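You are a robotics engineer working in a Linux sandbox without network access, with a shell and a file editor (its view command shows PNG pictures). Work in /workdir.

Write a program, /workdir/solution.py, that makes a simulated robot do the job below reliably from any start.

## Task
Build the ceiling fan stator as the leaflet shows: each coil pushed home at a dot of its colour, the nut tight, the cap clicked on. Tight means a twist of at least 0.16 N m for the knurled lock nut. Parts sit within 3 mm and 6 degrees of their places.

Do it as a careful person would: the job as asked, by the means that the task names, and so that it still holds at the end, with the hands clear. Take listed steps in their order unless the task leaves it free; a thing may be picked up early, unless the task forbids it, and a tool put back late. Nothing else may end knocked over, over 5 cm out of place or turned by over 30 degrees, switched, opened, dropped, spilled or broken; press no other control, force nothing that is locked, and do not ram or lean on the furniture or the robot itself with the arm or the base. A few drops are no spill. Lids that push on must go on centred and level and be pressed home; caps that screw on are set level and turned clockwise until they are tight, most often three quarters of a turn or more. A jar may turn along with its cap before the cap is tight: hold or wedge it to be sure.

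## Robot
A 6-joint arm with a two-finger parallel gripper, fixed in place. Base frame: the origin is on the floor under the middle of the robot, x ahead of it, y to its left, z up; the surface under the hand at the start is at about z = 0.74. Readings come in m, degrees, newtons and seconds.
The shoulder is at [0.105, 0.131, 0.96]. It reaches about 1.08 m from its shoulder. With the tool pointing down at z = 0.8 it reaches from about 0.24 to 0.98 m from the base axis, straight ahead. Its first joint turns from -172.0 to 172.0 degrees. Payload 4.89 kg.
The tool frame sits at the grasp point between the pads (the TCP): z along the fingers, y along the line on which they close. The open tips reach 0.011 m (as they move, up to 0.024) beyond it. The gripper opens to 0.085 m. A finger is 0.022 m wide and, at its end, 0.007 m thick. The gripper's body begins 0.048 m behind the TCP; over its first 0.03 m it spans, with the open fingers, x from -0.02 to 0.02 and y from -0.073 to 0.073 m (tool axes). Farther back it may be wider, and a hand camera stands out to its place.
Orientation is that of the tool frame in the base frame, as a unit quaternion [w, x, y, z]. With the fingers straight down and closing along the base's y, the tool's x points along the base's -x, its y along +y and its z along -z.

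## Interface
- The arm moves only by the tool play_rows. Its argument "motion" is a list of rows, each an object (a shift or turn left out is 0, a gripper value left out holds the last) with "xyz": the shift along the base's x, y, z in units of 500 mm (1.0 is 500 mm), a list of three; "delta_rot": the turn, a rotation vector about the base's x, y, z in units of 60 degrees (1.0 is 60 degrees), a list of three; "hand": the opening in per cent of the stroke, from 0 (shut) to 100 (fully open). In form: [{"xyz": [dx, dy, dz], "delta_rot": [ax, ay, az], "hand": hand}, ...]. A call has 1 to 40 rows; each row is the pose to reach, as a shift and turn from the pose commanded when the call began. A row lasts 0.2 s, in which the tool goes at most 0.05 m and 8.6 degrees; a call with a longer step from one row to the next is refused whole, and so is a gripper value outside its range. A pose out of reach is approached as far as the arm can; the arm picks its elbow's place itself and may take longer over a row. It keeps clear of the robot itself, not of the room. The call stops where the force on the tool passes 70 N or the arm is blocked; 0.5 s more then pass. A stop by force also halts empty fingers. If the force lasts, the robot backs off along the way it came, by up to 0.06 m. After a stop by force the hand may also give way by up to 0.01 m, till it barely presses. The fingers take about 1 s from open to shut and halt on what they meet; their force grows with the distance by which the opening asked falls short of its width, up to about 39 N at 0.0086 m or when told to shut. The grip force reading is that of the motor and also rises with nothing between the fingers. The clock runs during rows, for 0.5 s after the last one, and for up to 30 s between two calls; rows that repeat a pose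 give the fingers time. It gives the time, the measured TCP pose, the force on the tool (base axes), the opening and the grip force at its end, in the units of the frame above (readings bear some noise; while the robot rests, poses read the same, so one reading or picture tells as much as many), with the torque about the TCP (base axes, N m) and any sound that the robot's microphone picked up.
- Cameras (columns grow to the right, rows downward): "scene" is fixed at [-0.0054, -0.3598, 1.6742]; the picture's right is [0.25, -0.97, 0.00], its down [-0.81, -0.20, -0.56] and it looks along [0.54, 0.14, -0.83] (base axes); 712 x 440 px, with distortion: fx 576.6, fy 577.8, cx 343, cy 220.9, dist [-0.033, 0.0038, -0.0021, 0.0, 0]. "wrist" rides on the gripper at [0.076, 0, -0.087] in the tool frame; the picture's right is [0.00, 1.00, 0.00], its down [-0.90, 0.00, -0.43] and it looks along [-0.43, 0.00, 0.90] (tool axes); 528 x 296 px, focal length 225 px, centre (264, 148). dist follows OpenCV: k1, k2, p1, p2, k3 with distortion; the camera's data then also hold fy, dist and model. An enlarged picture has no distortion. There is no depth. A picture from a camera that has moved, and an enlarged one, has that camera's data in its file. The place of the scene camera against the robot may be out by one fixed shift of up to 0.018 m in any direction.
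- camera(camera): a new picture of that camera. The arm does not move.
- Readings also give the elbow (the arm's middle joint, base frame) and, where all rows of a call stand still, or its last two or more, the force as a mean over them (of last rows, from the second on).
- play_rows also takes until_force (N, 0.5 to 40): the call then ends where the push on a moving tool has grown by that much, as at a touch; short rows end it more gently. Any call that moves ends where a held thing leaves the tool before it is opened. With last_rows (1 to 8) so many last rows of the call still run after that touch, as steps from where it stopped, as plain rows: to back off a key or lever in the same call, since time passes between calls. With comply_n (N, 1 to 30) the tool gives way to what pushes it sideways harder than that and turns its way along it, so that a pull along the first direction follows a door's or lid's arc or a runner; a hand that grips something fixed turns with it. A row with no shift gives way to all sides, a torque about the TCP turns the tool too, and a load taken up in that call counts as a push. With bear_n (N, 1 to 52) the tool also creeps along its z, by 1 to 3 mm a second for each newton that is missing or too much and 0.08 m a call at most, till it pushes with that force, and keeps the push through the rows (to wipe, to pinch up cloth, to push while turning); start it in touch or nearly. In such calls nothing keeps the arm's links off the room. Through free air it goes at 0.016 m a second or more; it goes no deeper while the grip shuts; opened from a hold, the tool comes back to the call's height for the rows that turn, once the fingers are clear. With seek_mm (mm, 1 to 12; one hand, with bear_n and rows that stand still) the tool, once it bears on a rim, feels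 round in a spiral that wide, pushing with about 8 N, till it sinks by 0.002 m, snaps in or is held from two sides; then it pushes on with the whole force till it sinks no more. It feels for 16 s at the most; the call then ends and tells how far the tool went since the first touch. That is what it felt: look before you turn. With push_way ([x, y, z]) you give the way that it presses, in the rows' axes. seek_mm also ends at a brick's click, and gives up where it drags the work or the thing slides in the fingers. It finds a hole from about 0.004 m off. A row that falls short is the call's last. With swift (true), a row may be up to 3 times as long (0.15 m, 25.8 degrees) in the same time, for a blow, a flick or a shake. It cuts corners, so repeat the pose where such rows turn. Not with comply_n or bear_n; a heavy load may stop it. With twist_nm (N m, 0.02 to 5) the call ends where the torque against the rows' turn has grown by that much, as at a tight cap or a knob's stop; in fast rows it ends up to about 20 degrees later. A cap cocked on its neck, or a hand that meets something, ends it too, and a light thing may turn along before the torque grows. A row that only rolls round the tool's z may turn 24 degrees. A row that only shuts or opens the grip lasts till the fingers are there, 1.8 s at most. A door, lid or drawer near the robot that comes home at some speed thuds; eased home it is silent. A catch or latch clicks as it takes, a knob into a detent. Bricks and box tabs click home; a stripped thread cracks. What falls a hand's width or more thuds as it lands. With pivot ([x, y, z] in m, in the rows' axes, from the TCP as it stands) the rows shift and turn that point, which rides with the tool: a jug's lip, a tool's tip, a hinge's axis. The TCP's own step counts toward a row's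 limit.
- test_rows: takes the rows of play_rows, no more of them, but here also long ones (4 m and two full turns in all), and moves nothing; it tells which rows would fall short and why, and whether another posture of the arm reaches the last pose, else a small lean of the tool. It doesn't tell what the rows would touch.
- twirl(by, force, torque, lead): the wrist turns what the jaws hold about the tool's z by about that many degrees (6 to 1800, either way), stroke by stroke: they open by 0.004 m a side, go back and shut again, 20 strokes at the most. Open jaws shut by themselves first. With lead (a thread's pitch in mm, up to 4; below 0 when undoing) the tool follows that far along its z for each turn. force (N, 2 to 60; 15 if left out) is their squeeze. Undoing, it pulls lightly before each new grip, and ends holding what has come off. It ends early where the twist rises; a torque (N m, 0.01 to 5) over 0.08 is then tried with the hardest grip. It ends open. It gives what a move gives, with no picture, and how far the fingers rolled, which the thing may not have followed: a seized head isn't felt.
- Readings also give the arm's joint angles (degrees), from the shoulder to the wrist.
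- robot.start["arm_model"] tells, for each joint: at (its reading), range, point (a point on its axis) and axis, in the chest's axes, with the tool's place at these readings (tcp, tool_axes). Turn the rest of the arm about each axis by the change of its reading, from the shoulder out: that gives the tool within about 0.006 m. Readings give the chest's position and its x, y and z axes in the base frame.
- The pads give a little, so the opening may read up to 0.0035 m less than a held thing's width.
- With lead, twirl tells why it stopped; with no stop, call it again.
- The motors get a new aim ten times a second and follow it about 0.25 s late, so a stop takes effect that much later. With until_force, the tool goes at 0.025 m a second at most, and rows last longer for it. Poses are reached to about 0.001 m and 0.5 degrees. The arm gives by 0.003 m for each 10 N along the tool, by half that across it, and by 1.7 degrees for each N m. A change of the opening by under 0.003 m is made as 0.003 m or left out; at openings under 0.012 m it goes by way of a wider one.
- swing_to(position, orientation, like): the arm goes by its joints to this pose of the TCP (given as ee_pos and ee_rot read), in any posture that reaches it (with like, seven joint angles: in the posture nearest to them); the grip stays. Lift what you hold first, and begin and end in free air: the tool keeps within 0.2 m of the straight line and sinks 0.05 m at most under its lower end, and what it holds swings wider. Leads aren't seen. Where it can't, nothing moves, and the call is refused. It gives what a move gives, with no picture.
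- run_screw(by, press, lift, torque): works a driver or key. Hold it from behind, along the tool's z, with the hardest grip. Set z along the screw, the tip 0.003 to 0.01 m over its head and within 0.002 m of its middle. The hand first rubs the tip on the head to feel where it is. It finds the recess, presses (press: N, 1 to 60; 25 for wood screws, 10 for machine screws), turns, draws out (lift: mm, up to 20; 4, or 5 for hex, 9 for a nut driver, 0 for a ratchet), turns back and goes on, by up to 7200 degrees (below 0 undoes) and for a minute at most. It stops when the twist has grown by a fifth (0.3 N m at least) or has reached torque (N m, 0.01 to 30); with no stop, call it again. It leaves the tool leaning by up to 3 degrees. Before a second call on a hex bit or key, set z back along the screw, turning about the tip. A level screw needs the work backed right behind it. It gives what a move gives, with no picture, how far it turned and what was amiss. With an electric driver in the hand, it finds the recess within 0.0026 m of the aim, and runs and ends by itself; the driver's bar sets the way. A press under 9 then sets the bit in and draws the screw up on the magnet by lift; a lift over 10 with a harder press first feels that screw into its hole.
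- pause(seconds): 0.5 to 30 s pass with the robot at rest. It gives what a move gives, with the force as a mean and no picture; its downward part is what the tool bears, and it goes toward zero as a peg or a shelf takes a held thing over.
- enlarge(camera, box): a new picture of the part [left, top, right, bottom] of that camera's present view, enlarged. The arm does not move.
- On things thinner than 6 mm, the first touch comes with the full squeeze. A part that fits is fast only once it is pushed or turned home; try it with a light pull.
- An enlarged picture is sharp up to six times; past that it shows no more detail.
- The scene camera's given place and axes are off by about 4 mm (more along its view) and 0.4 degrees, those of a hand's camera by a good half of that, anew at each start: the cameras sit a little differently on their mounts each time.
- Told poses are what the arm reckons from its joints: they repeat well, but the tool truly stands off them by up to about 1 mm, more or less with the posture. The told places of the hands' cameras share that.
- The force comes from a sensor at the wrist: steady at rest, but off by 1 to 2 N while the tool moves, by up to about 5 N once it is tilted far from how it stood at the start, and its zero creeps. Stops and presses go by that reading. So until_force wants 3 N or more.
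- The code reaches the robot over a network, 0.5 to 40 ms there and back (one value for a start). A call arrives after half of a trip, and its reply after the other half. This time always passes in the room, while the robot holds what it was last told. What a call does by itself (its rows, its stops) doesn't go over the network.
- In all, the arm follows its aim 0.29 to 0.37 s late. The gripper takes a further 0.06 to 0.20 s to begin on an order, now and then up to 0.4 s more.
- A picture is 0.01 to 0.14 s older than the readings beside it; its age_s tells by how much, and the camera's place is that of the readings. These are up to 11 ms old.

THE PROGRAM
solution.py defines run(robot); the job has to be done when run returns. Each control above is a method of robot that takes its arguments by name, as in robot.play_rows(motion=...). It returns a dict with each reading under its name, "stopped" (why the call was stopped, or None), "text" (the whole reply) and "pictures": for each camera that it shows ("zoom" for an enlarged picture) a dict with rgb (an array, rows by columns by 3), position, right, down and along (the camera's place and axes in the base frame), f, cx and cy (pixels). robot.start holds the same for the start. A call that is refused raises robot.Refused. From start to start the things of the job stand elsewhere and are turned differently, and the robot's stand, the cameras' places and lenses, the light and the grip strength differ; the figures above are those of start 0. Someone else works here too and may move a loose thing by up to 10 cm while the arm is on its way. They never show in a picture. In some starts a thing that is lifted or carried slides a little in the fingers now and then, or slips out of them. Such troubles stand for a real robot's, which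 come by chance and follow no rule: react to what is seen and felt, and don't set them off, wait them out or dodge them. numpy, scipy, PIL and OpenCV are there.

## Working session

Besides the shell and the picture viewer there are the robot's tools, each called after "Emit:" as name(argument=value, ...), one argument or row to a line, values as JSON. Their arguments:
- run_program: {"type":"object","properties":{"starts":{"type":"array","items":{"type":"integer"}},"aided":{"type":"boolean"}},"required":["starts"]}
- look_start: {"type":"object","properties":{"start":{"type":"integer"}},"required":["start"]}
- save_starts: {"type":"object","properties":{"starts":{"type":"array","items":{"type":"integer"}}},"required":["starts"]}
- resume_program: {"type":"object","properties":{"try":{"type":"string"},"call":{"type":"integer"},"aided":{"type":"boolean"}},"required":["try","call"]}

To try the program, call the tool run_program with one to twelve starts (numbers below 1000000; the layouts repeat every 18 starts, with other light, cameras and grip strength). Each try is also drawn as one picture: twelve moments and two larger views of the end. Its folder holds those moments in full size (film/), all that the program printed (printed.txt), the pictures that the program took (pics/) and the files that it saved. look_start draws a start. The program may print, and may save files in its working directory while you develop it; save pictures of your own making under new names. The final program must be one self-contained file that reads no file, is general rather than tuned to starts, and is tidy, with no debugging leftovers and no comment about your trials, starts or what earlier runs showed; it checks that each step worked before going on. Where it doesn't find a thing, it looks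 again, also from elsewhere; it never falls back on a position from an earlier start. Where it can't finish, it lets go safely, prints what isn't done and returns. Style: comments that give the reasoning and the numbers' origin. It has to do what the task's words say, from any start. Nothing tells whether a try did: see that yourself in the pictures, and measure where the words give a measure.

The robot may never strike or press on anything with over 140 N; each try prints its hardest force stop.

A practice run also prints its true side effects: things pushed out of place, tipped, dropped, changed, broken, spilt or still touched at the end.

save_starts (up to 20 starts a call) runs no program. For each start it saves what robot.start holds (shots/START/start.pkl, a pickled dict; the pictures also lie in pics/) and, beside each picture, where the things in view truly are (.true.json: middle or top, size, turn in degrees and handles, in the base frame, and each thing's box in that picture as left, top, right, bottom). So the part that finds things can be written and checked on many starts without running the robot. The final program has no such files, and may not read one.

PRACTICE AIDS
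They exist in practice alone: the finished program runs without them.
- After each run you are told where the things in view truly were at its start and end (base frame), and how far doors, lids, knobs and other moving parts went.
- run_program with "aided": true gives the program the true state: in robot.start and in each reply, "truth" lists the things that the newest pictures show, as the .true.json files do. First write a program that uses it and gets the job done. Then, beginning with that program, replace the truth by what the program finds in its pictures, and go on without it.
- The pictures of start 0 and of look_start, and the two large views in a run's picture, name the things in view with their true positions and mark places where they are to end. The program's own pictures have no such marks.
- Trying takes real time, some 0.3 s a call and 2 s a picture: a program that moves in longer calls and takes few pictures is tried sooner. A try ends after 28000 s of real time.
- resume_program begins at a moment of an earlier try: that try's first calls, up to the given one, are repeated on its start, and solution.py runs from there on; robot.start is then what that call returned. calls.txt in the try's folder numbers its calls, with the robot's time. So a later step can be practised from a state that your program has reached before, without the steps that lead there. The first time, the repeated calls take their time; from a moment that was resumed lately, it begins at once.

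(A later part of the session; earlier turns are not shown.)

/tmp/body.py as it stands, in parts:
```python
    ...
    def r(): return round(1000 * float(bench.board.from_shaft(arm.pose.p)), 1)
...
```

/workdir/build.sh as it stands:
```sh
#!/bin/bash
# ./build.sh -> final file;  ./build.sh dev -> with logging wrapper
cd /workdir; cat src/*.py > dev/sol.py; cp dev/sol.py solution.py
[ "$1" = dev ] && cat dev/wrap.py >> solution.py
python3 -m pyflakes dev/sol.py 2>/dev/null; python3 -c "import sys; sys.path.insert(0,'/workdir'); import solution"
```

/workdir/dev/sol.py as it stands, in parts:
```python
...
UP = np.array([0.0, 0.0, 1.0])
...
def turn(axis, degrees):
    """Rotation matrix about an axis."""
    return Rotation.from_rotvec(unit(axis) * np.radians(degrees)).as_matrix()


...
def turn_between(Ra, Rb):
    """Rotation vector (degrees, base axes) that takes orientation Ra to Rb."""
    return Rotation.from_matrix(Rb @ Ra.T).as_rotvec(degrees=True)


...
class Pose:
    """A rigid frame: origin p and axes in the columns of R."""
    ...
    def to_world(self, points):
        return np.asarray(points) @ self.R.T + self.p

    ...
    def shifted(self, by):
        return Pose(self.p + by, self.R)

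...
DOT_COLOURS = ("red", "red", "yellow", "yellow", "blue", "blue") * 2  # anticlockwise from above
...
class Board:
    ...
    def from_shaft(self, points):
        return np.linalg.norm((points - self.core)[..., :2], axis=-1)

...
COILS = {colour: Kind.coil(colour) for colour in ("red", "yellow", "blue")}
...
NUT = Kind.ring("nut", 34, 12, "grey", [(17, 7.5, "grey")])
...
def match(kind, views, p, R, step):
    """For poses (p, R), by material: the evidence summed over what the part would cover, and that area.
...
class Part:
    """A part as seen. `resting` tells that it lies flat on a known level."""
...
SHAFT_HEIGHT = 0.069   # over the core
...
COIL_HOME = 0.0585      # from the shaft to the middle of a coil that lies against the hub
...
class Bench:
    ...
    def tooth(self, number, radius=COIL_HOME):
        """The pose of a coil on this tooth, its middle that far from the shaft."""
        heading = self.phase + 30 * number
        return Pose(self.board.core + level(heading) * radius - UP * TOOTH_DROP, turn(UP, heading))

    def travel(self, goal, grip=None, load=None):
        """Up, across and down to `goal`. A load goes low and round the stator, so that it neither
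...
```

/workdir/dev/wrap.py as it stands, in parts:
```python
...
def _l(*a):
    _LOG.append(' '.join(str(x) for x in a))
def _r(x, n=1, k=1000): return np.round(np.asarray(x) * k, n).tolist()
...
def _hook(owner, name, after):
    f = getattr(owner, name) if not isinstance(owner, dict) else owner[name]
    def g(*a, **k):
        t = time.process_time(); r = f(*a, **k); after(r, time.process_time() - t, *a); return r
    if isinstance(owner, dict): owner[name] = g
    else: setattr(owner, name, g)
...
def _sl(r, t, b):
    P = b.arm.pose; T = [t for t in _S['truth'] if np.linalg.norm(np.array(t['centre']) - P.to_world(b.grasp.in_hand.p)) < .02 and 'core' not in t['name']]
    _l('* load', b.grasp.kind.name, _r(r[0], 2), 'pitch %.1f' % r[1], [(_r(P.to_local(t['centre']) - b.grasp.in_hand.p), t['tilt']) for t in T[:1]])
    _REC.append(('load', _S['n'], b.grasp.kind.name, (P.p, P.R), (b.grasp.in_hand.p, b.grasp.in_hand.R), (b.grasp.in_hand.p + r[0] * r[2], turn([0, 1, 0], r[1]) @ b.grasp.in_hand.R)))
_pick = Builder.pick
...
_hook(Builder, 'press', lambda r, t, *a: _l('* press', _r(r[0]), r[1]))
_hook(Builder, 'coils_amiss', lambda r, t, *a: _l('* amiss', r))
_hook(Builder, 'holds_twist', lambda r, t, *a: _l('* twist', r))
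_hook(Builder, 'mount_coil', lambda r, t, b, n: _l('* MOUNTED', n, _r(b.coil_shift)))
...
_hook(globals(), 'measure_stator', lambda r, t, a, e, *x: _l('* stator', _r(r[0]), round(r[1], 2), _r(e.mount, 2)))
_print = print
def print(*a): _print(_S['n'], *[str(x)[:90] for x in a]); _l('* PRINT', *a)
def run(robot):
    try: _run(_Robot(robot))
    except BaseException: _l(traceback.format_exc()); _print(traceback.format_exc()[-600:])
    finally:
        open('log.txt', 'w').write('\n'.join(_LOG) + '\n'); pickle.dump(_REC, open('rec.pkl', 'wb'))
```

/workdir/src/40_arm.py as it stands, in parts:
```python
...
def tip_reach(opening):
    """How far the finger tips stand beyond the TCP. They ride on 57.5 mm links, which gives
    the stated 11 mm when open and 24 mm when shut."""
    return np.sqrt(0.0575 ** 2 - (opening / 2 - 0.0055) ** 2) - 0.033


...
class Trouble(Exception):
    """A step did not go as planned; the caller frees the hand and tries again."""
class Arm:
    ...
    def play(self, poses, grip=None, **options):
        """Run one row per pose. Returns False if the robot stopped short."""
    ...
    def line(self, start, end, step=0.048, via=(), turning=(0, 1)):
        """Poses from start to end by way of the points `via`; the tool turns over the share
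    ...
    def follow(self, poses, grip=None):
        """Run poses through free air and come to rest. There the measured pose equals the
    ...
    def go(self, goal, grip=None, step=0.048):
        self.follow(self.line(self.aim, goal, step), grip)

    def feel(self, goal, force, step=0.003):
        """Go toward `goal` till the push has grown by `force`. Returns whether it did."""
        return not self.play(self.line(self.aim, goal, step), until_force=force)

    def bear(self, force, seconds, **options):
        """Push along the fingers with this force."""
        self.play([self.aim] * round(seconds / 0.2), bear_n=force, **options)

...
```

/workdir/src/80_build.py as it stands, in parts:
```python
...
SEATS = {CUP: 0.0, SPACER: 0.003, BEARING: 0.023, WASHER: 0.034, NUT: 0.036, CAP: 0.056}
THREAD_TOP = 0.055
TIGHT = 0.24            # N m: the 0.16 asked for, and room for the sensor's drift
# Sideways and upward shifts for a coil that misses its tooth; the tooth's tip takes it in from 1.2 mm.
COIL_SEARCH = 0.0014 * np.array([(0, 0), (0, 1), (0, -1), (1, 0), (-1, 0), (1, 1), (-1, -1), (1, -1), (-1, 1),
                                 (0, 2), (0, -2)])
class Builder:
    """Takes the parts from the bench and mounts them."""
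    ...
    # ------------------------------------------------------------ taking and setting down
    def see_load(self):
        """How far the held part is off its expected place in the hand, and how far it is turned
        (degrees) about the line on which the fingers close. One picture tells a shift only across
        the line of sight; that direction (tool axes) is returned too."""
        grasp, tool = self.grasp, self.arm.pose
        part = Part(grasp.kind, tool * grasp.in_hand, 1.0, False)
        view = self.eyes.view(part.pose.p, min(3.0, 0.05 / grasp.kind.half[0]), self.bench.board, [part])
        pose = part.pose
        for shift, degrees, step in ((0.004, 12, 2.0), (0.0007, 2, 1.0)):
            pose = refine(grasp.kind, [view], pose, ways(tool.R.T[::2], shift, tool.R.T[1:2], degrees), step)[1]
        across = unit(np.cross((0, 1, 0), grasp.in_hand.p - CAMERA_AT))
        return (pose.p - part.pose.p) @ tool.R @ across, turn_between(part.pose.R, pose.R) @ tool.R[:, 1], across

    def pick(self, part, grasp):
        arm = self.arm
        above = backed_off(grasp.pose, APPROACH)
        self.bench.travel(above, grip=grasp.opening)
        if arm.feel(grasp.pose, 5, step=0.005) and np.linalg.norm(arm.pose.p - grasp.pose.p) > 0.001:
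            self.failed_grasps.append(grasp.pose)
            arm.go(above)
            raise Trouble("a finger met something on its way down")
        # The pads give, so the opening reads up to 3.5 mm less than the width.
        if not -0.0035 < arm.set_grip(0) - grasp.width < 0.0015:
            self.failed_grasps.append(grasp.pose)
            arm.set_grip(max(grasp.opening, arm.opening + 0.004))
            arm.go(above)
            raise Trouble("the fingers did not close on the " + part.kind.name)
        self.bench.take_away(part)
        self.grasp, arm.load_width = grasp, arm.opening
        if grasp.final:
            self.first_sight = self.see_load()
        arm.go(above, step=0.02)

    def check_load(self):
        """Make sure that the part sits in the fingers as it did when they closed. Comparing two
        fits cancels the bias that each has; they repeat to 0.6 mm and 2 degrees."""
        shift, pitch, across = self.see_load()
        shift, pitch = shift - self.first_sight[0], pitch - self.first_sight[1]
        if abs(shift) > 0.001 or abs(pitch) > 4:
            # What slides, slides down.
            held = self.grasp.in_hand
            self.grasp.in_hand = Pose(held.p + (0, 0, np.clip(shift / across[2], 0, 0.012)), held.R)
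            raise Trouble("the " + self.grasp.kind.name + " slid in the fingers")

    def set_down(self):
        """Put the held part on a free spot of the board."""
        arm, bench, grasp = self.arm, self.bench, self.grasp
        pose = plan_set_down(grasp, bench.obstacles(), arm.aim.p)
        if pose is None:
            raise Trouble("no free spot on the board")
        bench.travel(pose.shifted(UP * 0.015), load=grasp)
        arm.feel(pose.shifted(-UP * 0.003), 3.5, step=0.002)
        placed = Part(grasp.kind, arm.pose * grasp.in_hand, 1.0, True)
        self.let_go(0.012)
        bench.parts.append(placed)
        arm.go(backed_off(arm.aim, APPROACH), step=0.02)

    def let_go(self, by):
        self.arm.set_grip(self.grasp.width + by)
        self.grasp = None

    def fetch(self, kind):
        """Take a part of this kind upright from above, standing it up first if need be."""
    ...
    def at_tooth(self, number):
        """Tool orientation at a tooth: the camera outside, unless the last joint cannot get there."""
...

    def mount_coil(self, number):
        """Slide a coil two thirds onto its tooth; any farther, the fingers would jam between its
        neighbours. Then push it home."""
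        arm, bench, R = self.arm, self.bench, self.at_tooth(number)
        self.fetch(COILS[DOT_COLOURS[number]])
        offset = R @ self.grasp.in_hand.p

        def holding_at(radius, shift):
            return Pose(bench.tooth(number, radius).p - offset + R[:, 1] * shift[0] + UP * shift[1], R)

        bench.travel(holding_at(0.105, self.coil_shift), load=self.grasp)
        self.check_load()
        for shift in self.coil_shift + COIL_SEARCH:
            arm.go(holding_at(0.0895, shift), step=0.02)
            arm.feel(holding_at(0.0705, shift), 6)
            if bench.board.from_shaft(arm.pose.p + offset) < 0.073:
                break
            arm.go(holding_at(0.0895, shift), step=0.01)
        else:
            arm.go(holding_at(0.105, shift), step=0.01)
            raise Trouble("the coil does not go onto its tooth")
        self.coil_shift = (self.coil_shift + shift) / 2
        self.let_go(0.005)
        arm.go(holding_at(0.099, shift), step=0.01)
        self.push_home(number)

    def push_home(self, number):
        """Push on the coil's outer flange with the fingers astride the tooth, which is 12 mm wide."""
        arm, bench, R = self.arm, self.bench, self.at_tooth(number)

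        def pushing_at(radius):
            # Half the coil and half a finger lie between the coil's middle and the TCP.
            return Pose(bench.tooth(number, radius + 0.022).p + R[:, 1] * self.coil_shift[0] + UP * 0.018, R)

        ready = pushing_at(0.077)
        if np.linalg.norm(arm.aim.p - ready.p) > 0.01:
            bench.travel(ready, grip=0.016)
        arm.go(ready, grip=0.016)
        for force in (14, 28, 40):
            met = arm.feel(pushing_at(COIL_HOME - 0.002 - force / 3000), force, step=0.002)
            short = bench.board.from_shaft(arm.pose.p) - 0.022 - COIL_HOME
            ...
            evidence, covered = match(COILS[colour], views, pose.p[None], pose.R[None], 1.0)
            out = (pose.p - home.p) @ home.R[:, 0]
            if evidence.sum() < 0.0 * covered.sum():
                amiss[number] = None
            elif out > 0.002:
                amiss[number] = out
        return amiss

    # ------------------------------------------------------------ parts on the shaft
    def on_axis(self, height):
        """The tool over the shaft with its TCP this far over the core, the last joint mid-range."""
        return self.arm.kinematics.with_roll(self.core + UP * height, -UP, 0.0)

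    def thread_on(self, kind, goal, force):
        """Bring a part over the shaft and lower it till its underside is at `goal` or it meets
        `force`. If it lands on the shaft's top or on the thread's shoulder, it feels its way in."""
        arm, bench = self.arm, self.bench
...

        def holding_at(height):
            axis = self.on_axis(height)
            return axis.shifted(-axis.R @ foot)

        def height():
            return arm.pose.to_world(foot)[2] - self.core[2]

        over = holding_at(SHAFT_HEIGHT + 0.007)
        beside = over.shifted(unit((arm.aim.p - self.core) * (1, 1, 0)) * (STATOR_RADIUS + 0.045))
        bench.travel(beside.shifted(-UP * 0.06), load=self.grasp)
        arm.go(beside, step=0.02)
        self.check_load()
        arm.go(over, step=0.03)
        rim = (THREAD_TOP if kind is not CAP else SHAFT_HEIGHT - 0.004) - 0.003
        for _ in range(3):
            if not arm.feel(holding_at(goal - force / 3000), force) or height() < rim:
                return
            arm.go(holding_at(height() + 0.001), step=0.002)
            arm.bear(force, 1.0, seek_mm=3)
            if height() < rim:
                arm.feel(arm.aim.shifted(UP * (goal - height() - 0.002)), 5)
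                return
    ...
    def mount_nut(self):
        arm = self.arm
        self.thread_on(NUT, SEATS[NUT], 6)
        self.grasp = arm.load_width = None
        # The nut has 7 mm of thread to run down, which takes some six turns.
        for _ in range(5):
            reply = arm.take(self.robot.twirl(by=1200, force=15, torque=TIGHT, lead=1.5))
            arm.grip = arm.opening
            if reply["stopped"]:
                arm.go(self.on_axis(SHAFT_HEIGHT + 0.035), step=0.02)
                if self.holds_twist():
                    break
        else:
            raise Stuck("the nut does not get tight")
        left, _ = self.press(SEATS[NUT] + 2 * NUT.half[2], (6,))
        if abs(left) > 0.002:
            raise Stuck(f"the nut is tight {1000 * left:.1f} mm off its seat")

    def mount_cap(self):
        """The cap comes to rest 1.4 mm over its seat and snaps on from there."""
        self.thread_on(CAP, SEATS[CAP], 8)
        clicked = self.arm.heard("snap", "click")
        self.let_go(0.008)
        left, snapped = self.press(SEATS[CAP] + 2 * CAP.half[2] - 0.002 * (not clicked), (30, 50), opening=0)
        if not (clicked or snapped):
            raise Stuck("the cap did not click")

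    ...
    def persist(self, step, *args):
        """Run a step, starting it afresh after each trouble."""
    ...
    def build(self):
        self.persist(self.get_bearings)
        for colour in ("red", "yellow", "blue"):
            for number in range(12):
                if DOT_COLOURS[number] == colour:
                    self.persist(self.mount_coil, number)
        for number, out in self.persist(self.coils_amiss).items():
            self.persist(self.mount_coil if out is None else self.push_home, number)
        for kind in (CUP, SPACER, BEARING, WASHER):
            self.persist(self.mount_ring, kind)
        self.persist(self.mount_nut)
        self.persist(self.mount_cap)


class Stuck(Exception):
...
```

```bash
cd /workdir && python3 - <<'E'
p='src/40_arm.py'; s=open(p).read()
a=s.index('    def feel('); b=s.index('    def bear(')
s=s[:a]+'''    def feel(self, goal, force, step=0.003, creep=0.0):
        """Go toward `goal` till the push has grown by `force`, and return whether it did. The stop
        takes effect 0.3 s late, which against a stiff thing adds 10 N for each millimetre of row,
        so the last `creep` of the way is done in rows of 1 mm."""
        way = goal.p - self.aim.p
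        slow = goal.shifted(-way * min(1.0, creep / (np.linalg.norm(way) + 1e-9)))
        poses = self.line(self.aim, slow, step) + (self.line(slow, goal, 0.001) if creep else [])
        return not self.play(poses, until_force=force)

'''+s[b:]
open(p,'w').write(s)

p='src/80_build.py'; s=open(p).read()
a=s.index('    def see_load'); b=s.index('    def pick(')
s=s[:a]+'''    def see_load(self):
        """How much lower than expected the held part shows between the fingers."""
        kind, tool = self.grasp.kind, self.arm.pose
        pose = tool * self.grasp.in_hand
        view = self.eyes.view(pose.p, 3.0, self.bench.board, [Part(kind, pose, 1.0, False)])
        drops = np.arange(-0.005, 0.018, 0.0002)
        evidence = match(kind, [view], pose.p - drops[:, None] * UP, np.tile(pose.R, (len(drops), 1, 1)), 1.0)[0]
        return drops[evidence.sum(1).argmax()]

'''+s[b:]
s=s.replace('''        if grasp.final:
            self.first_sight''','''        if grasp.final and not grasp.kind.is_round:
            self.first_sight''')
a=s.index('    def check_load'); b=s.index('    def set_down(self)')
s=s[:a]+'''    def allow_for_slide(self):
        """A coil may slide down in the fingers on its way. Comparing with the picture taken when they
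        closed cancels the fit's bias; what is under 1.5 mm is noise, and the tooth takes it in."""
        now = self.see_load()
        if now - self.first_sight > 0.0015:
            self.grasp.in_hand = self.grasp.in_hand.shifted((0, 0, now - self.first_sight))
            self.first_sight = now

'''+s[b:]
a=s.index('    def mount_coil'); b=s.index('    # ------------------------------------------------------------ parts on the shaft')
s=s[:a]+'''    def mount_coil(self, number):
        """Slide a coil two thirds onto its tooth; any farther, the fingers would jam between its
        neighbours. Then push it home."""
        arm, bench, R = self.arm, self.bench, self.at_tooth(number)
        self.fetch(COILS[DOT_COLOURS[number]])

        def holding_at(radius, shift):
            place = bench.tooth(number, radius).p + R[:, 1] * shift[0] + UP * shift[1]
            return Pose(place - R @ self.grasp.in_hand.p, R)

        bench.travel(holding_at(0.105, self.coil_shift), load=self.grasp)
        for attempt, shift in enumerate(self.coil_shift + COIL_SEARCH):
            if attempt < 2:
                self.allow_for_slide()
            arm.go(holding_at(0.0895, shift), step=0.02)
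            arm.feel(holding_at(0.0715, shift), 5, step=0.002)
            if bench.board.from_shaft(arm.pose.to_world(self.grasp.in_hand.p)) < 0.0735:
                break
            arm.go(holding_at(0.0895, shift), step=0.01)
        else:
            arm.go(holding_at(0.105, shift), step=0.01)
            raise Trouble("the coil does not go onto its tooth")
        self.coil_shift = (self.coil_shift + shift) / 2
        self.let_go(0.004)
        # Leaving upward, the fingers cannot drag a neighbour off its seat.
        arm.go(arm.aim.shifted(UP * 0.026), step=0.013)
        self.push_home(number)

    def push_home(self, number):
        """Push on the coil's outer flange with the fingers astride the tooth, which is 12 mm wide.
        The coil slides freely, and the whole board would from about 25 N on, so the push is gentle."""
        arm, bench, R = self.arm, self.bench, self.at_tooth(number)

        def pushing_at(radius):
            # Half the coil and half a finger lie between the coil's middle and the TCP.
            return Pose(bench.tooth(number, radius + 0.022).p + R[:, 1] * self.coil_shift[0] + UP * 0.018, R)

        ready, over = pushing_at(0.078), pushing_at(0.078).shifted(UP * 0.026)
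        if np.linalg.norm(arm.aim.p - over.p) > 0.08 or np.linalg.norm(turn_between(arm.aim.R, R)) > 45:
            bench.travel(over, grip=0.016)
        arm.follow(arm.line(arm.aim, over, 0.02) + arm.line(over, ready, 0.013), grip=0.016)
        for force in (4, 8, 12):
            met = arm.feel(pushing_at(COIL_HOME - 0.004), force, creep=0.006)
            short = bench.board.from_shaft(arm.pose.p) - 0.022 - COIL_HOME
            if short < 0.0015:
                break
            arm.go(arm.aim.shifted(ready.p - pushing_at(0.074).p), step=0.004)
        arm.follow(arm.line(arm.aim, ready, 0.01) + arm.line(ready, over, 0.013))
        if not met:
            raise Trouble("the coil is not on its tooth")
        if short >= 0.0015:
            raise Stuck(f"a coil stays {1000 * short:.1f} mm off its seat")

'''+s[b:]
s=s.replace('''        over = holding_at(SHAFT_HEIGHT + 0.007)
''','''        over = holding_at(SHAFT_HEIGHT + 0.013)   # clear of the shaft even if the part slides down in the fingers
''')
s=s.replace('''        arm.go(beside, step=0.02)
        self.check_load()
        arm.go(over, step=0.03)
''','''        arm.follow(arm.line(arm.aim, beside, 0.02) + arm.line(beside, over, 0.03))
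''')
s=s.replace('''        self.grasp = arm.load_width = None
        # The nut has''','''        self.let_go(0.008)
        arm.go(self.on_axis(NUT_START + 0.003 + tip_reach(2 * NUT.half[0])), step=0.004)
        # The nut has''')
s=s.replace('''THREAD_TOP = 0.055
''','''THREAD_TOP = 0.055
NUT_START = 0.043       # the nut slips over the thread's top and catches it here
''')
s=s.replace('''        for number, out in self.persist(self.coils_amiss).items():
            self.persist(self.mount_coil if out is None else self.push_home, number)
''','''        for number in range(12):
            self.persist(self.push_home, number)
''')
open(p,'w').write(s)
p='dev/wrap.py'; s=open(p).read()
s=s.replace("_hook(Builder, 'coils_amiss', lambda r, t, *a: _l('* amiss', r))\n","")
s=s.replace("_r(r[0], 2), 'pitch %.1f' % r[1],","_r(r),").replace("(b.grasp.in_hand.p + r[0] * r[2], turn([0, 1, 0], r[1]) @ b.grasp.in_hand.R)","(b.grasp.in_hand.p + UP * r, b.grasp.in_hand.R)")
s=s.replace('''_print = print''','''_letgo = Builder.let_go
def _lg(b, by):
    if b.grasp.kind.is_round and hasattr(b.robot, 'camera'): _l('* let go', b.grasp.kind.name, _r(b.arm.pose.to_world(b.grasp.in_hand.p) - b.core - UP * b.grasp.kind.half[2]))
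    return _letgo(b, by)
Builder.let_go = _lg
_print = print''')
s=s.replace('''    finally:
''','''    finally:
        try:
            P = robot.camera(camera='scene'); T = P.get('truth', []); sv = [r for r in _REC if r[0] == 'survey'][0]
            _l('* END', [(t['name'][:3], round(1000 * float(np.linalg.norm((np.array(t['centre']) - sv[3])[:2])), 1), round(1000 * (t['centre'][2] - sv[3][2]), 1), t['tilt']) for t in T])
        except BaseException: pass
''')
open(p,'w').write(s)
E
./build.sh dev
```

```text
(no output)
```

Emit:
run_program(
  starts=[1,4,7,8,9],
  aided=true,
)

```text
start 1: the program ran to its end; ended at 986 s after 623 calls; force stops 0; side effects: none; picture: runs/016_start1/film.png
truly, at the start (base frame, m): red coil middle [0.749, -0.183, 0.766], turned -90.0 degrees; red coil middle [0.799, -0.134, 0.766], turned -45.0 degrees; yellow coil middle [0.795, -0.053, 0.766], turned -135.0 degrees; yellow coil middle [0.718, -0.131, 0.766], turned -135.0 degrees; blue coil middle [0.668, 0.093, 0.754], turned 73.0 degrees; blue coil middle [0.753, -0.011, 0.766], turned -45.0 degrees; red coil middle [0.655, 0.035, 0.766], turned 142.0 degrees; red coil middle [0.732, -0.087, 0.766], turned -31.0 degrees; yellow coil middle [0.675, -0.088, 0.766], turned -45.0 degrees; yellow coil middle [0.709, -0.023, 0.766], turned -5.0 degrees; blue coil middle [0.883, -0.056, 0.751], turned 170.0 degrees; blue coil middle [0.613, -0.086, 0.766], turned -149.0 degrees; joint cup middle [0.485, -0.484, 0.757], turned 165.0 degrees; shaft spacer middle [0.452, -0.377, 0.762], turned -159.0 degrees; shaft bearing middle [0.472, -0.312, 0.757], turned -82.0 degrees; fibre washer middle [0.392, -0.414, 0.763], turned -135.0 degrees
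truly, at the end (base frame, m): red coil middle [0.636, -0.199, 0.809], turned -135.0 degrees; red coil middle [0.552, -0.282, 0.809], turned 45.0 degrees; yellow coil middle [0.635, -0.283, 0.809], turned 135.0 degrees; yellow coil middle [0.579, -0.183, 0.809], turned 105.0 degrees; blue coil middle [0.651, -0.256, 0.809], turned 165.0 degrees; blue coil middle [0.537, -0.255, 0.809], turned 15.0 degrees; red coil middle [0.578, -0.297, 0.809], turned -105.0 degrees; red coil middle [0.61, -0.184, 0.809], turned -105.0 degrees; yellow coil middle [0.553, -0.198, 0.809], turned -45.0 degrees; yellow coil middle [0.609, -0.298, 0.809], turned 105.0 degrees; blue coil middle [0.651, -0.225, 0.809], turned -165.0 degrees; blue coil middle [0.537, -0.225, 0.809], turned 165.0 degrees; joint cup middle [0.594, -0.241, 0.821], turned -172.0 degrees; shaft spacer middle [0.594, -0.241, 0.829], turned -137.0 degrees; shaft bearing middle [0.594, -0.241, 0.844], turned -107.0 degrees; fibre washer middle [0.393, -0.414, 0.763], turned -135.0 degrees
536 again: the arm was stopped: stopped in row 4: the held thing left the tool; the commanded pose is
621 Not finished: no loose bearing is to be seen

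start 4: the program ran to its end; ended at 1327 s after 710 calls; force stops 0; side effects: none; picture: runs/016_start4/film.png
truly, at the start (base frame, m): red coil middle [0.778, -0.316, 0.766], turned 62.0 degrees; red coil middle [0.799, -0.276, 0.766], turned -45.0 degrees; yellow coil middle [0.795, -0.195, 0.766], turned -135.0 degrees; yellow coil middle [0.718, -0.272, 0.766], turned -135.0 degrees; blue coil middle [0.676, -0.008, 0.751], turned -60.0 degrees; blue coil middle [0.776, -0.153, 0.766], turned 61.0 degrees; red coil middle [0.632, -0.112, 0.766], turned -152.0 degrees; red coil middle [0.757, -0.234, 0.766], turned -135.0 degrees; yellow coil middle [0.675, -0.23, 0.766], turned -45.0 degrees; yellow coil middle [0.714, -0.204, 0.766], turned 150.0 degrees; blue coil middle [0.864, -0.269, 0.766], turned -39.0 degrees; blue coil middle [0.603, -0.189, 0.766], turned 134.0 degrees; joint cup middle [0.522, -0.512, 0.757], turned -135.0 degrees; shaft spacer middle [0.437, -0.59, 0.762], turned 102.0 degrees; shaft bearing middle [0.468, -0.41, 0.757], turned 41.0 degrees; fibre washer middle [0.392, -0.555, 0.763], turned -135.0 degrees
truly, at the end (base frame, m): red coil middle [0.636, -0.341, 0.809], turned 45.0 degrees; red coil middle [0.552, -0.424, 0.809], turned 45.0 degrees; yellow coil middle [0.635, -0.425, 0.809], turned 135.0 degrees; yellow coil middle [0.579, -0.325, 0.809], turned 105.0 degrees; blue coil middle [0.651, -0.368, 0.809], turned -165.0 degrees; blue coil middle [0.537, -0.397, 0.809], turned 15.0 degrees; red coil middle [0.578, -0.439, 0.809], turned -105.0 degrees; red coil middle [0.61, -0.326, 0.809], turned 75.0 degrees; yellow coil middle [0.553, -0.34, 0.809], turned -45.0 degrees; yellow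 coil middle [0.609, -0.44, 0.809], turned -75.0 degrees; blue coil middle [0.651, -0.398, 0.809], turned 165.0 degrees; blue coil middle [0.537, -0.366, 0.809], turned 165.0 degrees; joint cup middle [0.594, -0.383, 0.821], turned -107.0 degrees; shaft spacer middle [0.594, -0.383, 0.829], turned 129.0 degrees; shaft bearing middle [0.594, -0.383, 0.844], turned -1.0 degrees; knurled lock nut middle [0.594, -0.382, 0.858], turned 5.0 degrees
198 again: the coil does not go onto its tooth
433 again: the part slipped out of the fingers
453 again: the part slipped out of the fingers

start 7: the program ran to its end; ended at 1051 s after 685 calls; force stops 0; side effects: none; picture: runs/016_start7/film.png
truly, at the start (base frame, m): red coil middle [0.889, -0.306, 0.766], turned -112.0 degrees; red coil middle [0.905, -0.241, 0.766], turned -45.0 degrees; yellow coil middle [0.961, -0.134, 0.751], turned -47.0 degrees; yellow coil middle [0.789, -0.243, 0.766], turned -45.0 degrees; blue coil middle [0.854, -0.069, 0.766], turned 121.0 degrees; blue coil middle [0.859, -0.117, 0.766], turned -45.0 degrees; red coil middle [0.776, -0.145, 0.766], turned -132.0 degrees; red coil middle [0.863, -0.198, 0.766], turned -135.0 degrees; yellow coil middle [0.781, -0.195, 0.766], turned -45.0 degrees; yellow coil middle [0.82, -0.156, 0.766], turned -45.0 degrees; blue coil middle [0.95, -0.257, 0.766], turned -95.0 degrees; blue coil middle [0.706, -0.13, 0.766], turned -140.0 degrees; joint cup middle [0.665, -0.48, 0.757], turned -130.0 degrees; shaft spacer middle [0.609, -0.518, 0.762], turned -111.0 degrees; shaft bearing middle [0.588, -0.439, 0.757], turned 161.0 degrees; fibre washer middle [0.498, -0.52, 0.763], turned -135.0 degrees
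truly, at the end (base frame, m): red coil middle [0.742, -0.305, 0.809], turned -135.0 degrees; red coil middle [0.684, -0.404, 0.809], turned 75.0 degrees; yellow coil middle [0.741, -0.389, 0.809], turned -45.0 degrees; yellow coil middle [0.685, -0.29, 0.809], turned -75.0 degrees; blue coil middle [0.757, -0.332, 0.809], turned 15.0 degrees; blue coil middle [0.757, -0.363, 0.809], turned 165.0 degrees; red coil middle [0.715, -0.29, 0.809], turned 75.0 degrees; red coil middle [0.658, -0.388, 0.809], turned -135.0 degrees; yellow coil middle [0.659, -0.305, 0.809], turned -45.0 degrees; yellow coil middle [0.715, -0.404, 0.809], turned 105.0 degrees; blue coil middle [0.643, -0.362, 0.809], turned 15.0 degrees; blue coil middle [0.643, -0.331, 0.809], turned -15.0 degrees; joint cup middle [0.7, -0.346, 0.821], turned -94.0 degrees; shaft spacer middle [0.7, -0.347, 0.829], turned -91.0 degrees; shaft bearing middle [0.7, -0.347, 0.844], turned 126.0 degrees; fibre washer middle [0.499, -0.52, 0.763], turned -135.0 degrees
317 again: the fingers did not close on the blue coil
620 again: the arm was stopped: stopped in row 5: the held thing left the tool; the commanded pose is
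683 Not finished: no loose bearing is to be seen

start 8: the program ran to its end; ended at 1207 s after 625 calls; force stops 0; side effects: none; picture: runs/016_start8/film.png
truly, at the start (base frame, m): red coil middle [0.76, -0.173, 0.766], turned -45.0 degrees; red coil middle [0.799, -0.134, 0.766], turned -45.0 degrees; yellow coil middle [0.8, -0.071, 0.766], turned -85.0 degrees; yellow coil middle [0.718, -0.131, 0.766], turned -135.0 degrees; blue coil middle [0.707, 0.014, 0.766], turned -91.0 degrees; blue coil middle [0.801, 0.032, 0.751], turned 144.0 degrees; red coil middle [0.669, -0.028, 0.766], turned 19.0 degrees; red coil middle [0.765, -0.105, 0.766], turned -117.0 degrees; yellow coil middle [0.675, -0.088, 0.766], turned -45.0 degrees; yellow coil middle [0.742, -0.049, 0.766], turned 150.0 degrees; blue coil middle [0.838, -0.095, 0.766], turned -45.0 degrees; blue coil middle [0.605, 0.041, 0.751], turned 5.0 degrees; joint cup middle [0.546, -0.376, 0.757], turned -52.0 degrees; shaft spacer middle [0.389, -0.47, 0.762], turned -163.0 degrees; shaft bearing middle [0.467, -0.279, 0.757], turned 96.0 degrees; fibre washer middle [0.392, -0.414, 0.763], turned -135.0 degrees
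truly, at the end (base frame, m): red coil middle [0.636, -0.199, 0.809], turned -135.0 degrees; red coil middle [0.579, -0.298, 0.809], turned 75.0 degrees; yellow coil middle [0.636, -0.283, 0.809], turned -45.0 degrees; yellow coil middle [0.58, -0.184, 0.809], turned 105.0 degrees; blue coil middle [0.538, -0.225, 0.809], turned -15.0 degrees; blue coil middle [0.652, -0.226, 0.809], turned -165.0 degrees; red coil middle [0.553, -0.282, 0.809], turned 45.0 degrees; red coil middle [0.61, -0.184, 0.809], turned 75.0 degrees; yellow coil middle [0.553, -0.198, 0.809], turned -45.0 degrees; yellow coil middle [0.609, -0.298, 0.809], turned -75.0 degrees; blue coil middle [0.537, -0.256, 0.809], turned 15.0 degrees; blue coil middle [0.651, -0.257, 0.809], turned 165.0 degrees; joint cup middle [0.595, -0.241, 0.821], turned 4.0 degrees; shaft spacer middle [0.595, -0.241, 0.829], turned -125.0 degrees; shaft bearing middle [0.595, -0.241, 0.844], turned 69.0 degrees; knurled lock nut middle [0.594, -0.241, 0.858], turned 4.0 degrees

start 9: the program ran to its end; ended at 1094 s after 692 calls; force stops 0; side effects: none; picture: runs/016_start9/film.png
truly, at the start (base frame, m): red coil middle [0.834, -0.202, 0.766], turned 119.0 degrees; red coil middle [0.898, -0.167, 0.766], turned 53.0 degrees; yellow coil middle [0.875, -0.055, 0.766], turned -81.0 degrees; yellow coil middle [0.781, -0.157, 0.766], turned 59.0 degrees; blue coil middle [0.753, 0.104, 0.754], turned 59.0 degrees; blue coil middle [0.791, 0.0, 0.766], turned -159.0 degrees; red coil middle [0.693, 0.045, 0.754], turned -1.0 degrees; red coil middle [0.827, -0.092, 0.766], turned -135.0 degrees; yellow coil middle [0.729, -0.06, 0.766], turned 102.0 degrees; yellow coil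 middle [0.785, -0.049, 0.766], turned -45.0 degrees; blue coil middle [0.938, -0.121, 0.766], turned 42.0 degrees; blue coil middle [0.657, 0.022, 0.754], turned 44.0 degrees; joint cup middle [0.515, -0.508, 0.757], turned -72.0 degrees; shaft spacer middle [0.605, -0.363, 0.762], turned 78.0 degrees; shaft bearing middle [0.597, -0.447, 0.757], turned 168.0 degrees; fibre washer middle [0.463, -0.414, 0.763], turned -135.0 degrees
truly, at the end (base frame, m): red coil middle [0.707, -0.199, 0.809], turned 45.0 degrees; red coil middle [0.623, -0.282, 0.809], turned 45.0 degrees; yellow coil middle [0.706, -0.283, 0.809], turned -45.0 degrees; yellow coil middle [0.651, -0.184, 0.809], turned -75.0 degrees; blue coil middle [0.722, -0.226, 0.809], turned -165.0 degrees; blue coil middle [0.608, -0.225, 0.809], turned 165.0 degrees; red coil middle [0.649, -0.298, 0.809], turned 75.0 degrees; red coil middle [0.681, -0.184, 0.809], turned 75.0 degrees; yellow coil middle [0.624, -0.199, 0.809], turned 135.0 degrees; yellow coil middle [0.68, -0.298, 0.809], turned 105.0 degrees; blue coil middle [0.608, -0.256, 0.809], turned -165.0 degrees; blue coil middle [0.722, -0.257, 0.809], turned 165.0 degrees; joint cup middle [0.666, -0.241, 0.821], turned -16.0 degrees; shaft spacer middle [0.665, -0.241, 0.829], turned 124.0 degrees; shaft bearing middle [0.665, -0.241, 0.865], turned -179.0 degrees; fibre washer middle [0.463, -0.414, 0.763], turned -135.0 degrees
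404 again: a finger met something on its way down
423 again: a finger met something on its way down
605 again: the arm was stopped: stopped in row 5: the held thing left the tool; the commanded pose is
690 Not finished: no loose bearing is to be seen
```

```bash
cd /workdir; for s in 1 9; do sed -n '/pick bearing/,/PRINT/p' runs/016_start$s/log.txt | head -24 | cut -c1-210; done; echo; sed -n '/pick joint/,$p' runs/016_start8/log.txt | grep -v "enlarge\|\] [-0-9.]* [0-9.]* [0-9.]* $" | cut -c1-250
```

```text
* pick bearing final True tilt -0 w 35.0 open 47.0 gap 7.1 then -0 roll -37
#519 860.2 play_ 3  [0.4889, -0.1704, 0.9262] [0.0, -0.2, 0.3] 0.03 0.0848 0.1 
#520 861.8 play_ 5  [0.4707, -0.3115, 0.9263] [0.5, 0.1, 0.9] 0.01 0.0468 0.0 
#521 863.6 play_ 6  [0.4707, -0.3119, 0.8129] [0.0, 0.1, 1.1] 0.03 0.0468 0.1 
#522 865.6 play_ 7 {'until_force': 5} [0.4713, -0.3119, 0.7781] [-0.1, 0.1, 0.6] 0.02 0.0468 0.1 
#523 867.5 play_ 1  [0.4713, -0.3119, 0.7783] [-0.1, 0.0, 0.9] 0.03 0.0348 28.8 
#524 868.9 play_ 4  [0.4709, -0.3112, 0.8132] [0.0, 0.0, 0.1] 0.02 0.0348 28.3 
#525 870.1 play_ 3  [0.471, -0.3116, 0.828] [0.1, 0.4, 0.2] 0.02 0.0348 29.0 
#526 871.7 play_ 5  [0.49, -0.3011, 0.8635] [-0.3, 0.1, 0.1] 0.01 0.0348 28.5 
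#527 874.1 play_ 9  [0.5941, -0.2401, 0.9234] [-0.3, -0.2, 0.3] 0.01 0.0348 28.5 
#528 877.7 play_ 22 {'until_force': 18} [0.5944, -0.2412, 0.8897] [1.5, -1.0, -4.6] 0.1 0.0343 28.5 ['stopped in row 15: the force on the tool changed by as much as was asked; the commanded pose now lies on the
* let go bearing [0.8, -0.7, 48.2]
#529 879.2 play_ 1  [0.5944, -0.2412, 0.8898] [-0.2, 0.1, 1.4] 0.03 0.0403 0.0 
#530 880.6 play_ 4  [0.593, -0.2397, 0.9236] [-0.3, -0.2, 0.6] 0.01 0.0403 0.1 
#531 881.8 play_ 3  [0.5932, -0.2399, 0.9214] [-0.3, 0.3, 0.7] 0.02 0.0403 0.0 
#532 883.0 play_ 1  [0.5932, -0.2399, 0.9214] [-0.4, 0.3, 0.6] 0.02 0.0177 0.0 
#533 885.0 play_ 13 {'until_force': 4} [0.593, -0.2399, 0.9015] [-0.2, 0.0, 1.3] 0.03 0.0177 0.1 ['stopped in row 7: the force on the tool changed by as much as was asked; the commanded pose now lies on the ro'
#534 888.6 play_ 15 {'bear_n': 30} [0.593, -0.2398, 0.8783] [-3.7, 2.3, 20.7] 0.04 0.0177 0.1 
#535 892.2 play_ 15 {'bear_n': 50} [0.5937, -0.2397, 0.8738] [-8.7, 6.6, 48.8] 0.03 0.0161 3.4 
#536 893.5 play_ 6  [0.5936, -0.2406, 0.9037] [0.1, -0.1, 1.0] 0.0 0.0177 0.0 ['stopped in row 4: the held thing left the tool; the commanded pose is now the measured one']
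* PRINT again: the arm was stopped: stopped in row 4: the held thing left the tool; the commanded pose is now the measured one
* pick bearing final True tilt -0 w 35.0 open 47.0 gap 7.1 then 0 roll -6
#587 967.0 play_ 3  [0.6143, -0.3069, 0.9256] [-0.3, -0.5, 0.4] -0.02 0.0853 0.1 
#588 969.2 play_ 8  [0.5965, -0.4477, 0.9252] [-0.9, -0.2, 0.2] -0.02 0.0471 0.1 
#589 971.0 play_ 6  [0.5968, -0.4475, 0.8121] [-0.2, -0.6, 0.5] 0.0 0.0471 0.0 
#590 973.0 play_ 7 {'until_force': 5} [0.5965, -0.4476, 0.7777] [0.3, -0.7, 0.5] 0.0 0.0471 0.1 
#591 974.2 play_ 1  [0.5965, -0.4477, 0.7777] [0.0, -0.5, 0.4] 0.0 0.0347 29.0 
#592 975.6 play_ 4  [0.5966, -0.4476, 0.8123] [-0.4, -0.3, -0.4] -0.01 0.0347 28.6 
#593 976.8 play_ 3  [0.5965, -0.4476, 0.8274] [0.1, -0.3, -0.4] -0.02 0.0347 29.1 
#594 978.6 play_ 6  [0.6268, -0.3553, 0.8634] [-0.6, -0.5, -0.6] -0.02 0.0347 29.0 
#595 981.1 play_ 9  [0.665, -0.2413, 0.9231] [-0.6, -0.3, -0.4] 0.0 0.0347 28.5 
#596 984.5 play_ 22 {'until_force': 18} [0.6657, -0.2415, 0.891] [1.8, -1.2, -5.8] -0.04 0.0347 29.0 ['stopped in row 15: the force on the tool changed by as much as was asked; the commanded pose now lies on th
* let go bearing [0.7, -0.3, 49.5]
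#597 986.2 play_ 1  [0.6658, -0.2415, 0.8911] [-0.8, -0.2, 0.0] -0.01 0.04 0.2 
#598 987.6 play_ 4  [0.6643, -0.2409, 0.924] [-0.3, -0.4, 0.3] 0.0 0.04 0.1 
#599 988.8 play_ 3  [0.6647, -0.2409, 0.9211] [-0.7, -0.3, 0.3] -0.02 0.04 0.2 
#600 990.0 play_ 1  [0.6647, -0.2409, 0.9211] [-0.8, -0.5, 0.3] -0.01 0.018 0.0 
#601 991.8 play_ 13 {'until_force': 4} [0.6647, -0.2413, 0.9041] [-0.4, 0.0, 0.5] -0.01 0.018 0.1 ['stopped in row 6: the force on the tool changed by as much as was asked; the commanded pose now lies on the ro
#602 995.4 play_ 15 {'bear_n': 30} [0.6654, -0.2404, 0.8954] [-5.2, 6.1, 29.3] -0.01 0.0177 2.0 
#603 999.0 play_ 15 {'bear_n': 50} [0.6657, -0.2399, 0.8945] [-6.6, 10.0, 51.1] -0.05 0.0192 15.1 
#604 1002.6 play_ 15 {'bear_n': 50} [0.6658, -0.24, 0.8945] [-6.6, 9.9, 51.3] -0.02 0.0192 15.1 
#605 1003.8 play_ 5  [0.664, -0.2424, 0.9123] [-0.3, -0.8, -0.2] -0.03 0.0205 1.2 ['stopped in row 5: the held thing left the tool; the commanded pose is now the measured one']
* PRINT again: the arm was stopped: stopped in row 5: the held thing left the tool; the commanded pose is now the measured one

* pick joint cup final False tilt -30 w 56.0 open 68.0 gap 4.3 then -30 roll 18
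* set_down [0.514, -0.452, 0.774] 0.2s
#456 755.1 play_ 9 {'until_force': 3.5} [0.5142, -0.452, 0.7752] [1.4, 0.9, 1.8] 0.13 0.0556 36.4 ['stopped in row 9: the force on the tool changed by as much as was asked; the commanded pose now lies on the ro']
* let go joint cup [-87.0, -205.4, -62.0]
* examine joint cup [0.507, -0.446, 0.759] tilt 0 yaw 34 q 1.00 rest 1 -> joint cup [0.507, -0.446, 0.758] tilt 0 yaw -100 q 0.92 rest 1 [('joint cup', [0.1, 0.2, 0.6], -19.0, 0)] 0.9s
* pick joint cup final True tilt -0 w 56.0 open 68.0 gap 10.0 then -0 roll 3
#478 793.0 play_ 29 {'until_force': 8} [0.5943, -0.2404, 0.84] [0.5, 0.7, 0.7] 0.01 0.0548 35.8 ['stopped in row 29: the force on the tool changed by as much as was asked; the commanded pose now lies on the r']
* let go joint cup [0.1, 0.1, 0.3]
#482 802.5 play_ 21 {'until_force': 4} [0.5945, -0.2405, 0.8432] [0.7, 0.7, 1.0] 0.02 0.0172 0.1 ['stopped in row 21: the force on the tool changed by as much as was asked; the commanded pose now lies on the r']
* press -0.1 False
* examine spacer [0.389, -0.47, 0.762] tilt 0 yaw -161 q 0.66 rest 1 -> spacer [0.39, -0.469, 0.762] tilt 0 yaw 140 q 0.62 rest 1 [('shaft spacer', [0.7, 0.5, 0.1], -163.0, 0)] 0.7s
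* pick spacer final True tilt -0 w 23.0 open 35.0 gap 10.0 then 0 roll 7
* let go spacer [0.4, -0.2, 3.1]
#504 845.1 play_ 16 {'until_force': 4} [0.5944, -0.2405, 0.8629] [0.5, 0.7, 0.7] -0.01 0.0181 0.2 ['stopped in row 16: the force on the tool changed by as much as was asked; the commanded pose now lies on the r']
* press -0.5 False
* examine bearing [0.468, -0.279, 0.758] tilt 0 yaw 180 q 0.64 rest 1 -> bearing [0.467, -0.279, 0.758] tilt 0 yaw -160 q 0.93 rest 1 [('shaft bearing', [0.3, -0.3, 0.6], 96.0, 0)] 0.6s
* pick bearing final True tilt 0 w 35.0 open 47.0 gap 7.1 then 0 roll -35
* let go bearing [0.8, -0.6, 24.5]
#532 891.4 play_ 13 {'until_force': 4} [0.5948, -0.24, 0.8765] [1.1, 0.3, 0.6] 0.0 0.0181 0.0 ['stopped in row 13: the force on the tool changed by as much as was asked; the commanded pose now lies on the r']
* press -0.2 False
* examine washer [0.393, -0.414, 0.763] tilt 0 yaw 177 q 0.85 rest 1 -> washer [0.393, -0.414, 0.763] tilt 0 yaw 160 q 0.86 rest 1 [('fibre washer', [-0.0, 0.3, 0.1], -135.0, 0)] 0.5s
* pick washer final True tilt -0 w 28.0 open 40.0 gap 12.0 then -0 roll -6
#550 922.6 play_ 17 {'until_force': 8} [0.5948, -0.241, 0.8738] [1.0, 0.4, 0.4] -0.01 0.026 37.0 ['stopped in row 17: the force on the tool changed by as much as was asked; the commanded pose now lies on the r']
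* let go washer [0.5, -0.6, 36.1]
#555 931.0 play_ 12 {'until_force': 4} [0.594, -0.2415, 0.8762] [0.8, 0.9, 0.8] 0.01 0.0172 0.0 ['stopped in row 12: the force on the tool changed by as much as was asked; the commanded pose now lies on the r']
* press -0.1 False
* examine nut [0.395, -0.332, 0.758] tilt 0 yaw -21 q 0.36 rest 1 -> nut [0.395, -0.332, 0.758] tilt 0 yaw -180 q 0.58 rest 1 [] 0.6s
* pick nut final True tilt -0 w 34.0 open 46.0 gap 7.1 then -0 roll -1
#579 969.4 play_ 16 {'until_force': 6} [0.5945, -0.2409, 0.8844] [0.9, 1.0, 1.0] 0.01 0.0336 36.7 ['stopped in row 15: the force on the tool changed by as much as was asked; the commanded pose now lies on the r']
* let go nut [0.3, -0.3, 42.8]
#583 1041.3 twirl 0 {'by': 1200, 'force': 15, 'torque': 0.24, 'lead': 1.5} [0.5943, -0.2405, 0.8819] [0.7, 0.8, -0.1] -0.01 0.05 0.1 ['fingers rolled: 1050.0', 'strokes: 7']
#584 1107.5 twirl 0 {'by': 1200, 'force': 15, 'torque': 0.24, 'lead': 1.5} [0.5942, -0.2407, 0.8797] [0.8, 0.8, -0.2] -0.02 0.0491 0.0 ['fingers rolled: 900.0', 'strokes: 6']
#585 1143.2 twirl 0 {'by': 1200, 'force': 15, 'torque': 0.24, 'lead': 1.5} [0.5944, -0.2406, 0.8794] [0.7, 0.6, 0.0] -0.04 0.0491 0.0 ['fingers rolled: 202.0', 'strokes: 4', 'stopped: the twist at the wrist rose to the torque asked for']
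* twist True
#596 1159.3 play_ 9 {'until_force': 4} [0.5945, -0.2407, 0.8885] [1.0, 0.2, 0.5] -0.01 0.0172 0.2 ['stopped in row 9: the force on the tool changed by as much as was asked; the commanded pose now lies on the ro']
* press 0.3 False
* examine cap [0.333, -0.354, 0.761] tilt 0 yaw 159 q 0.52 rest 1 -> cap [0.332, -0.354, 0.761] tilt 0 yaw -0 q 0.73 rest 1 [] 0.5s
* pick cap final True tilt -0 w 21.0 open 33.0 gap 6.4 then 0 roll 5
#614 1189.0 play_ 10 {'until_force': 8} [0.5946, -0.2408, 0.9024] [0.8, 0.3, 0.6] -0.01 0.0208 37.0 ['stopped in row 10: the force on the tool changed by as much as was asked; the commanded pose now lies on the r']
* let go cap [0.4, -0.2, 58.3]
#619 1195.0 play_ 3 {'until_force': 4} [0.5949, -0.2412, 0.9157] [0.8, 0.3, 0.8] -0.03 0.0 30.1 ['stopped in row 3: the force on the tool changed by as much as was asked; the commanded pose now lies on the ro']
#620 1198.6 play_ 15 {'bear_n': 30} [0.5951, -0.2417, 0.9144] [-3.2, 2.0, 28.8] -0.01 0.0 26.6 ['heard: snap']
* press 2.3 True
* END [('red', 58.9, np.float64(-6.8), 0), ('red', 59.4, np.float64(-6.8), 0), ('yel', 59.6, np.float64(-6.8), 0), ('yel', 58.3, np.float64(-6.8), 0), ('blu', 58.3, np.float64(-6.8), 0), ('blu', 59.6, np.float64(-6.8), 180), ('red', 58.4, np.float64(
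```

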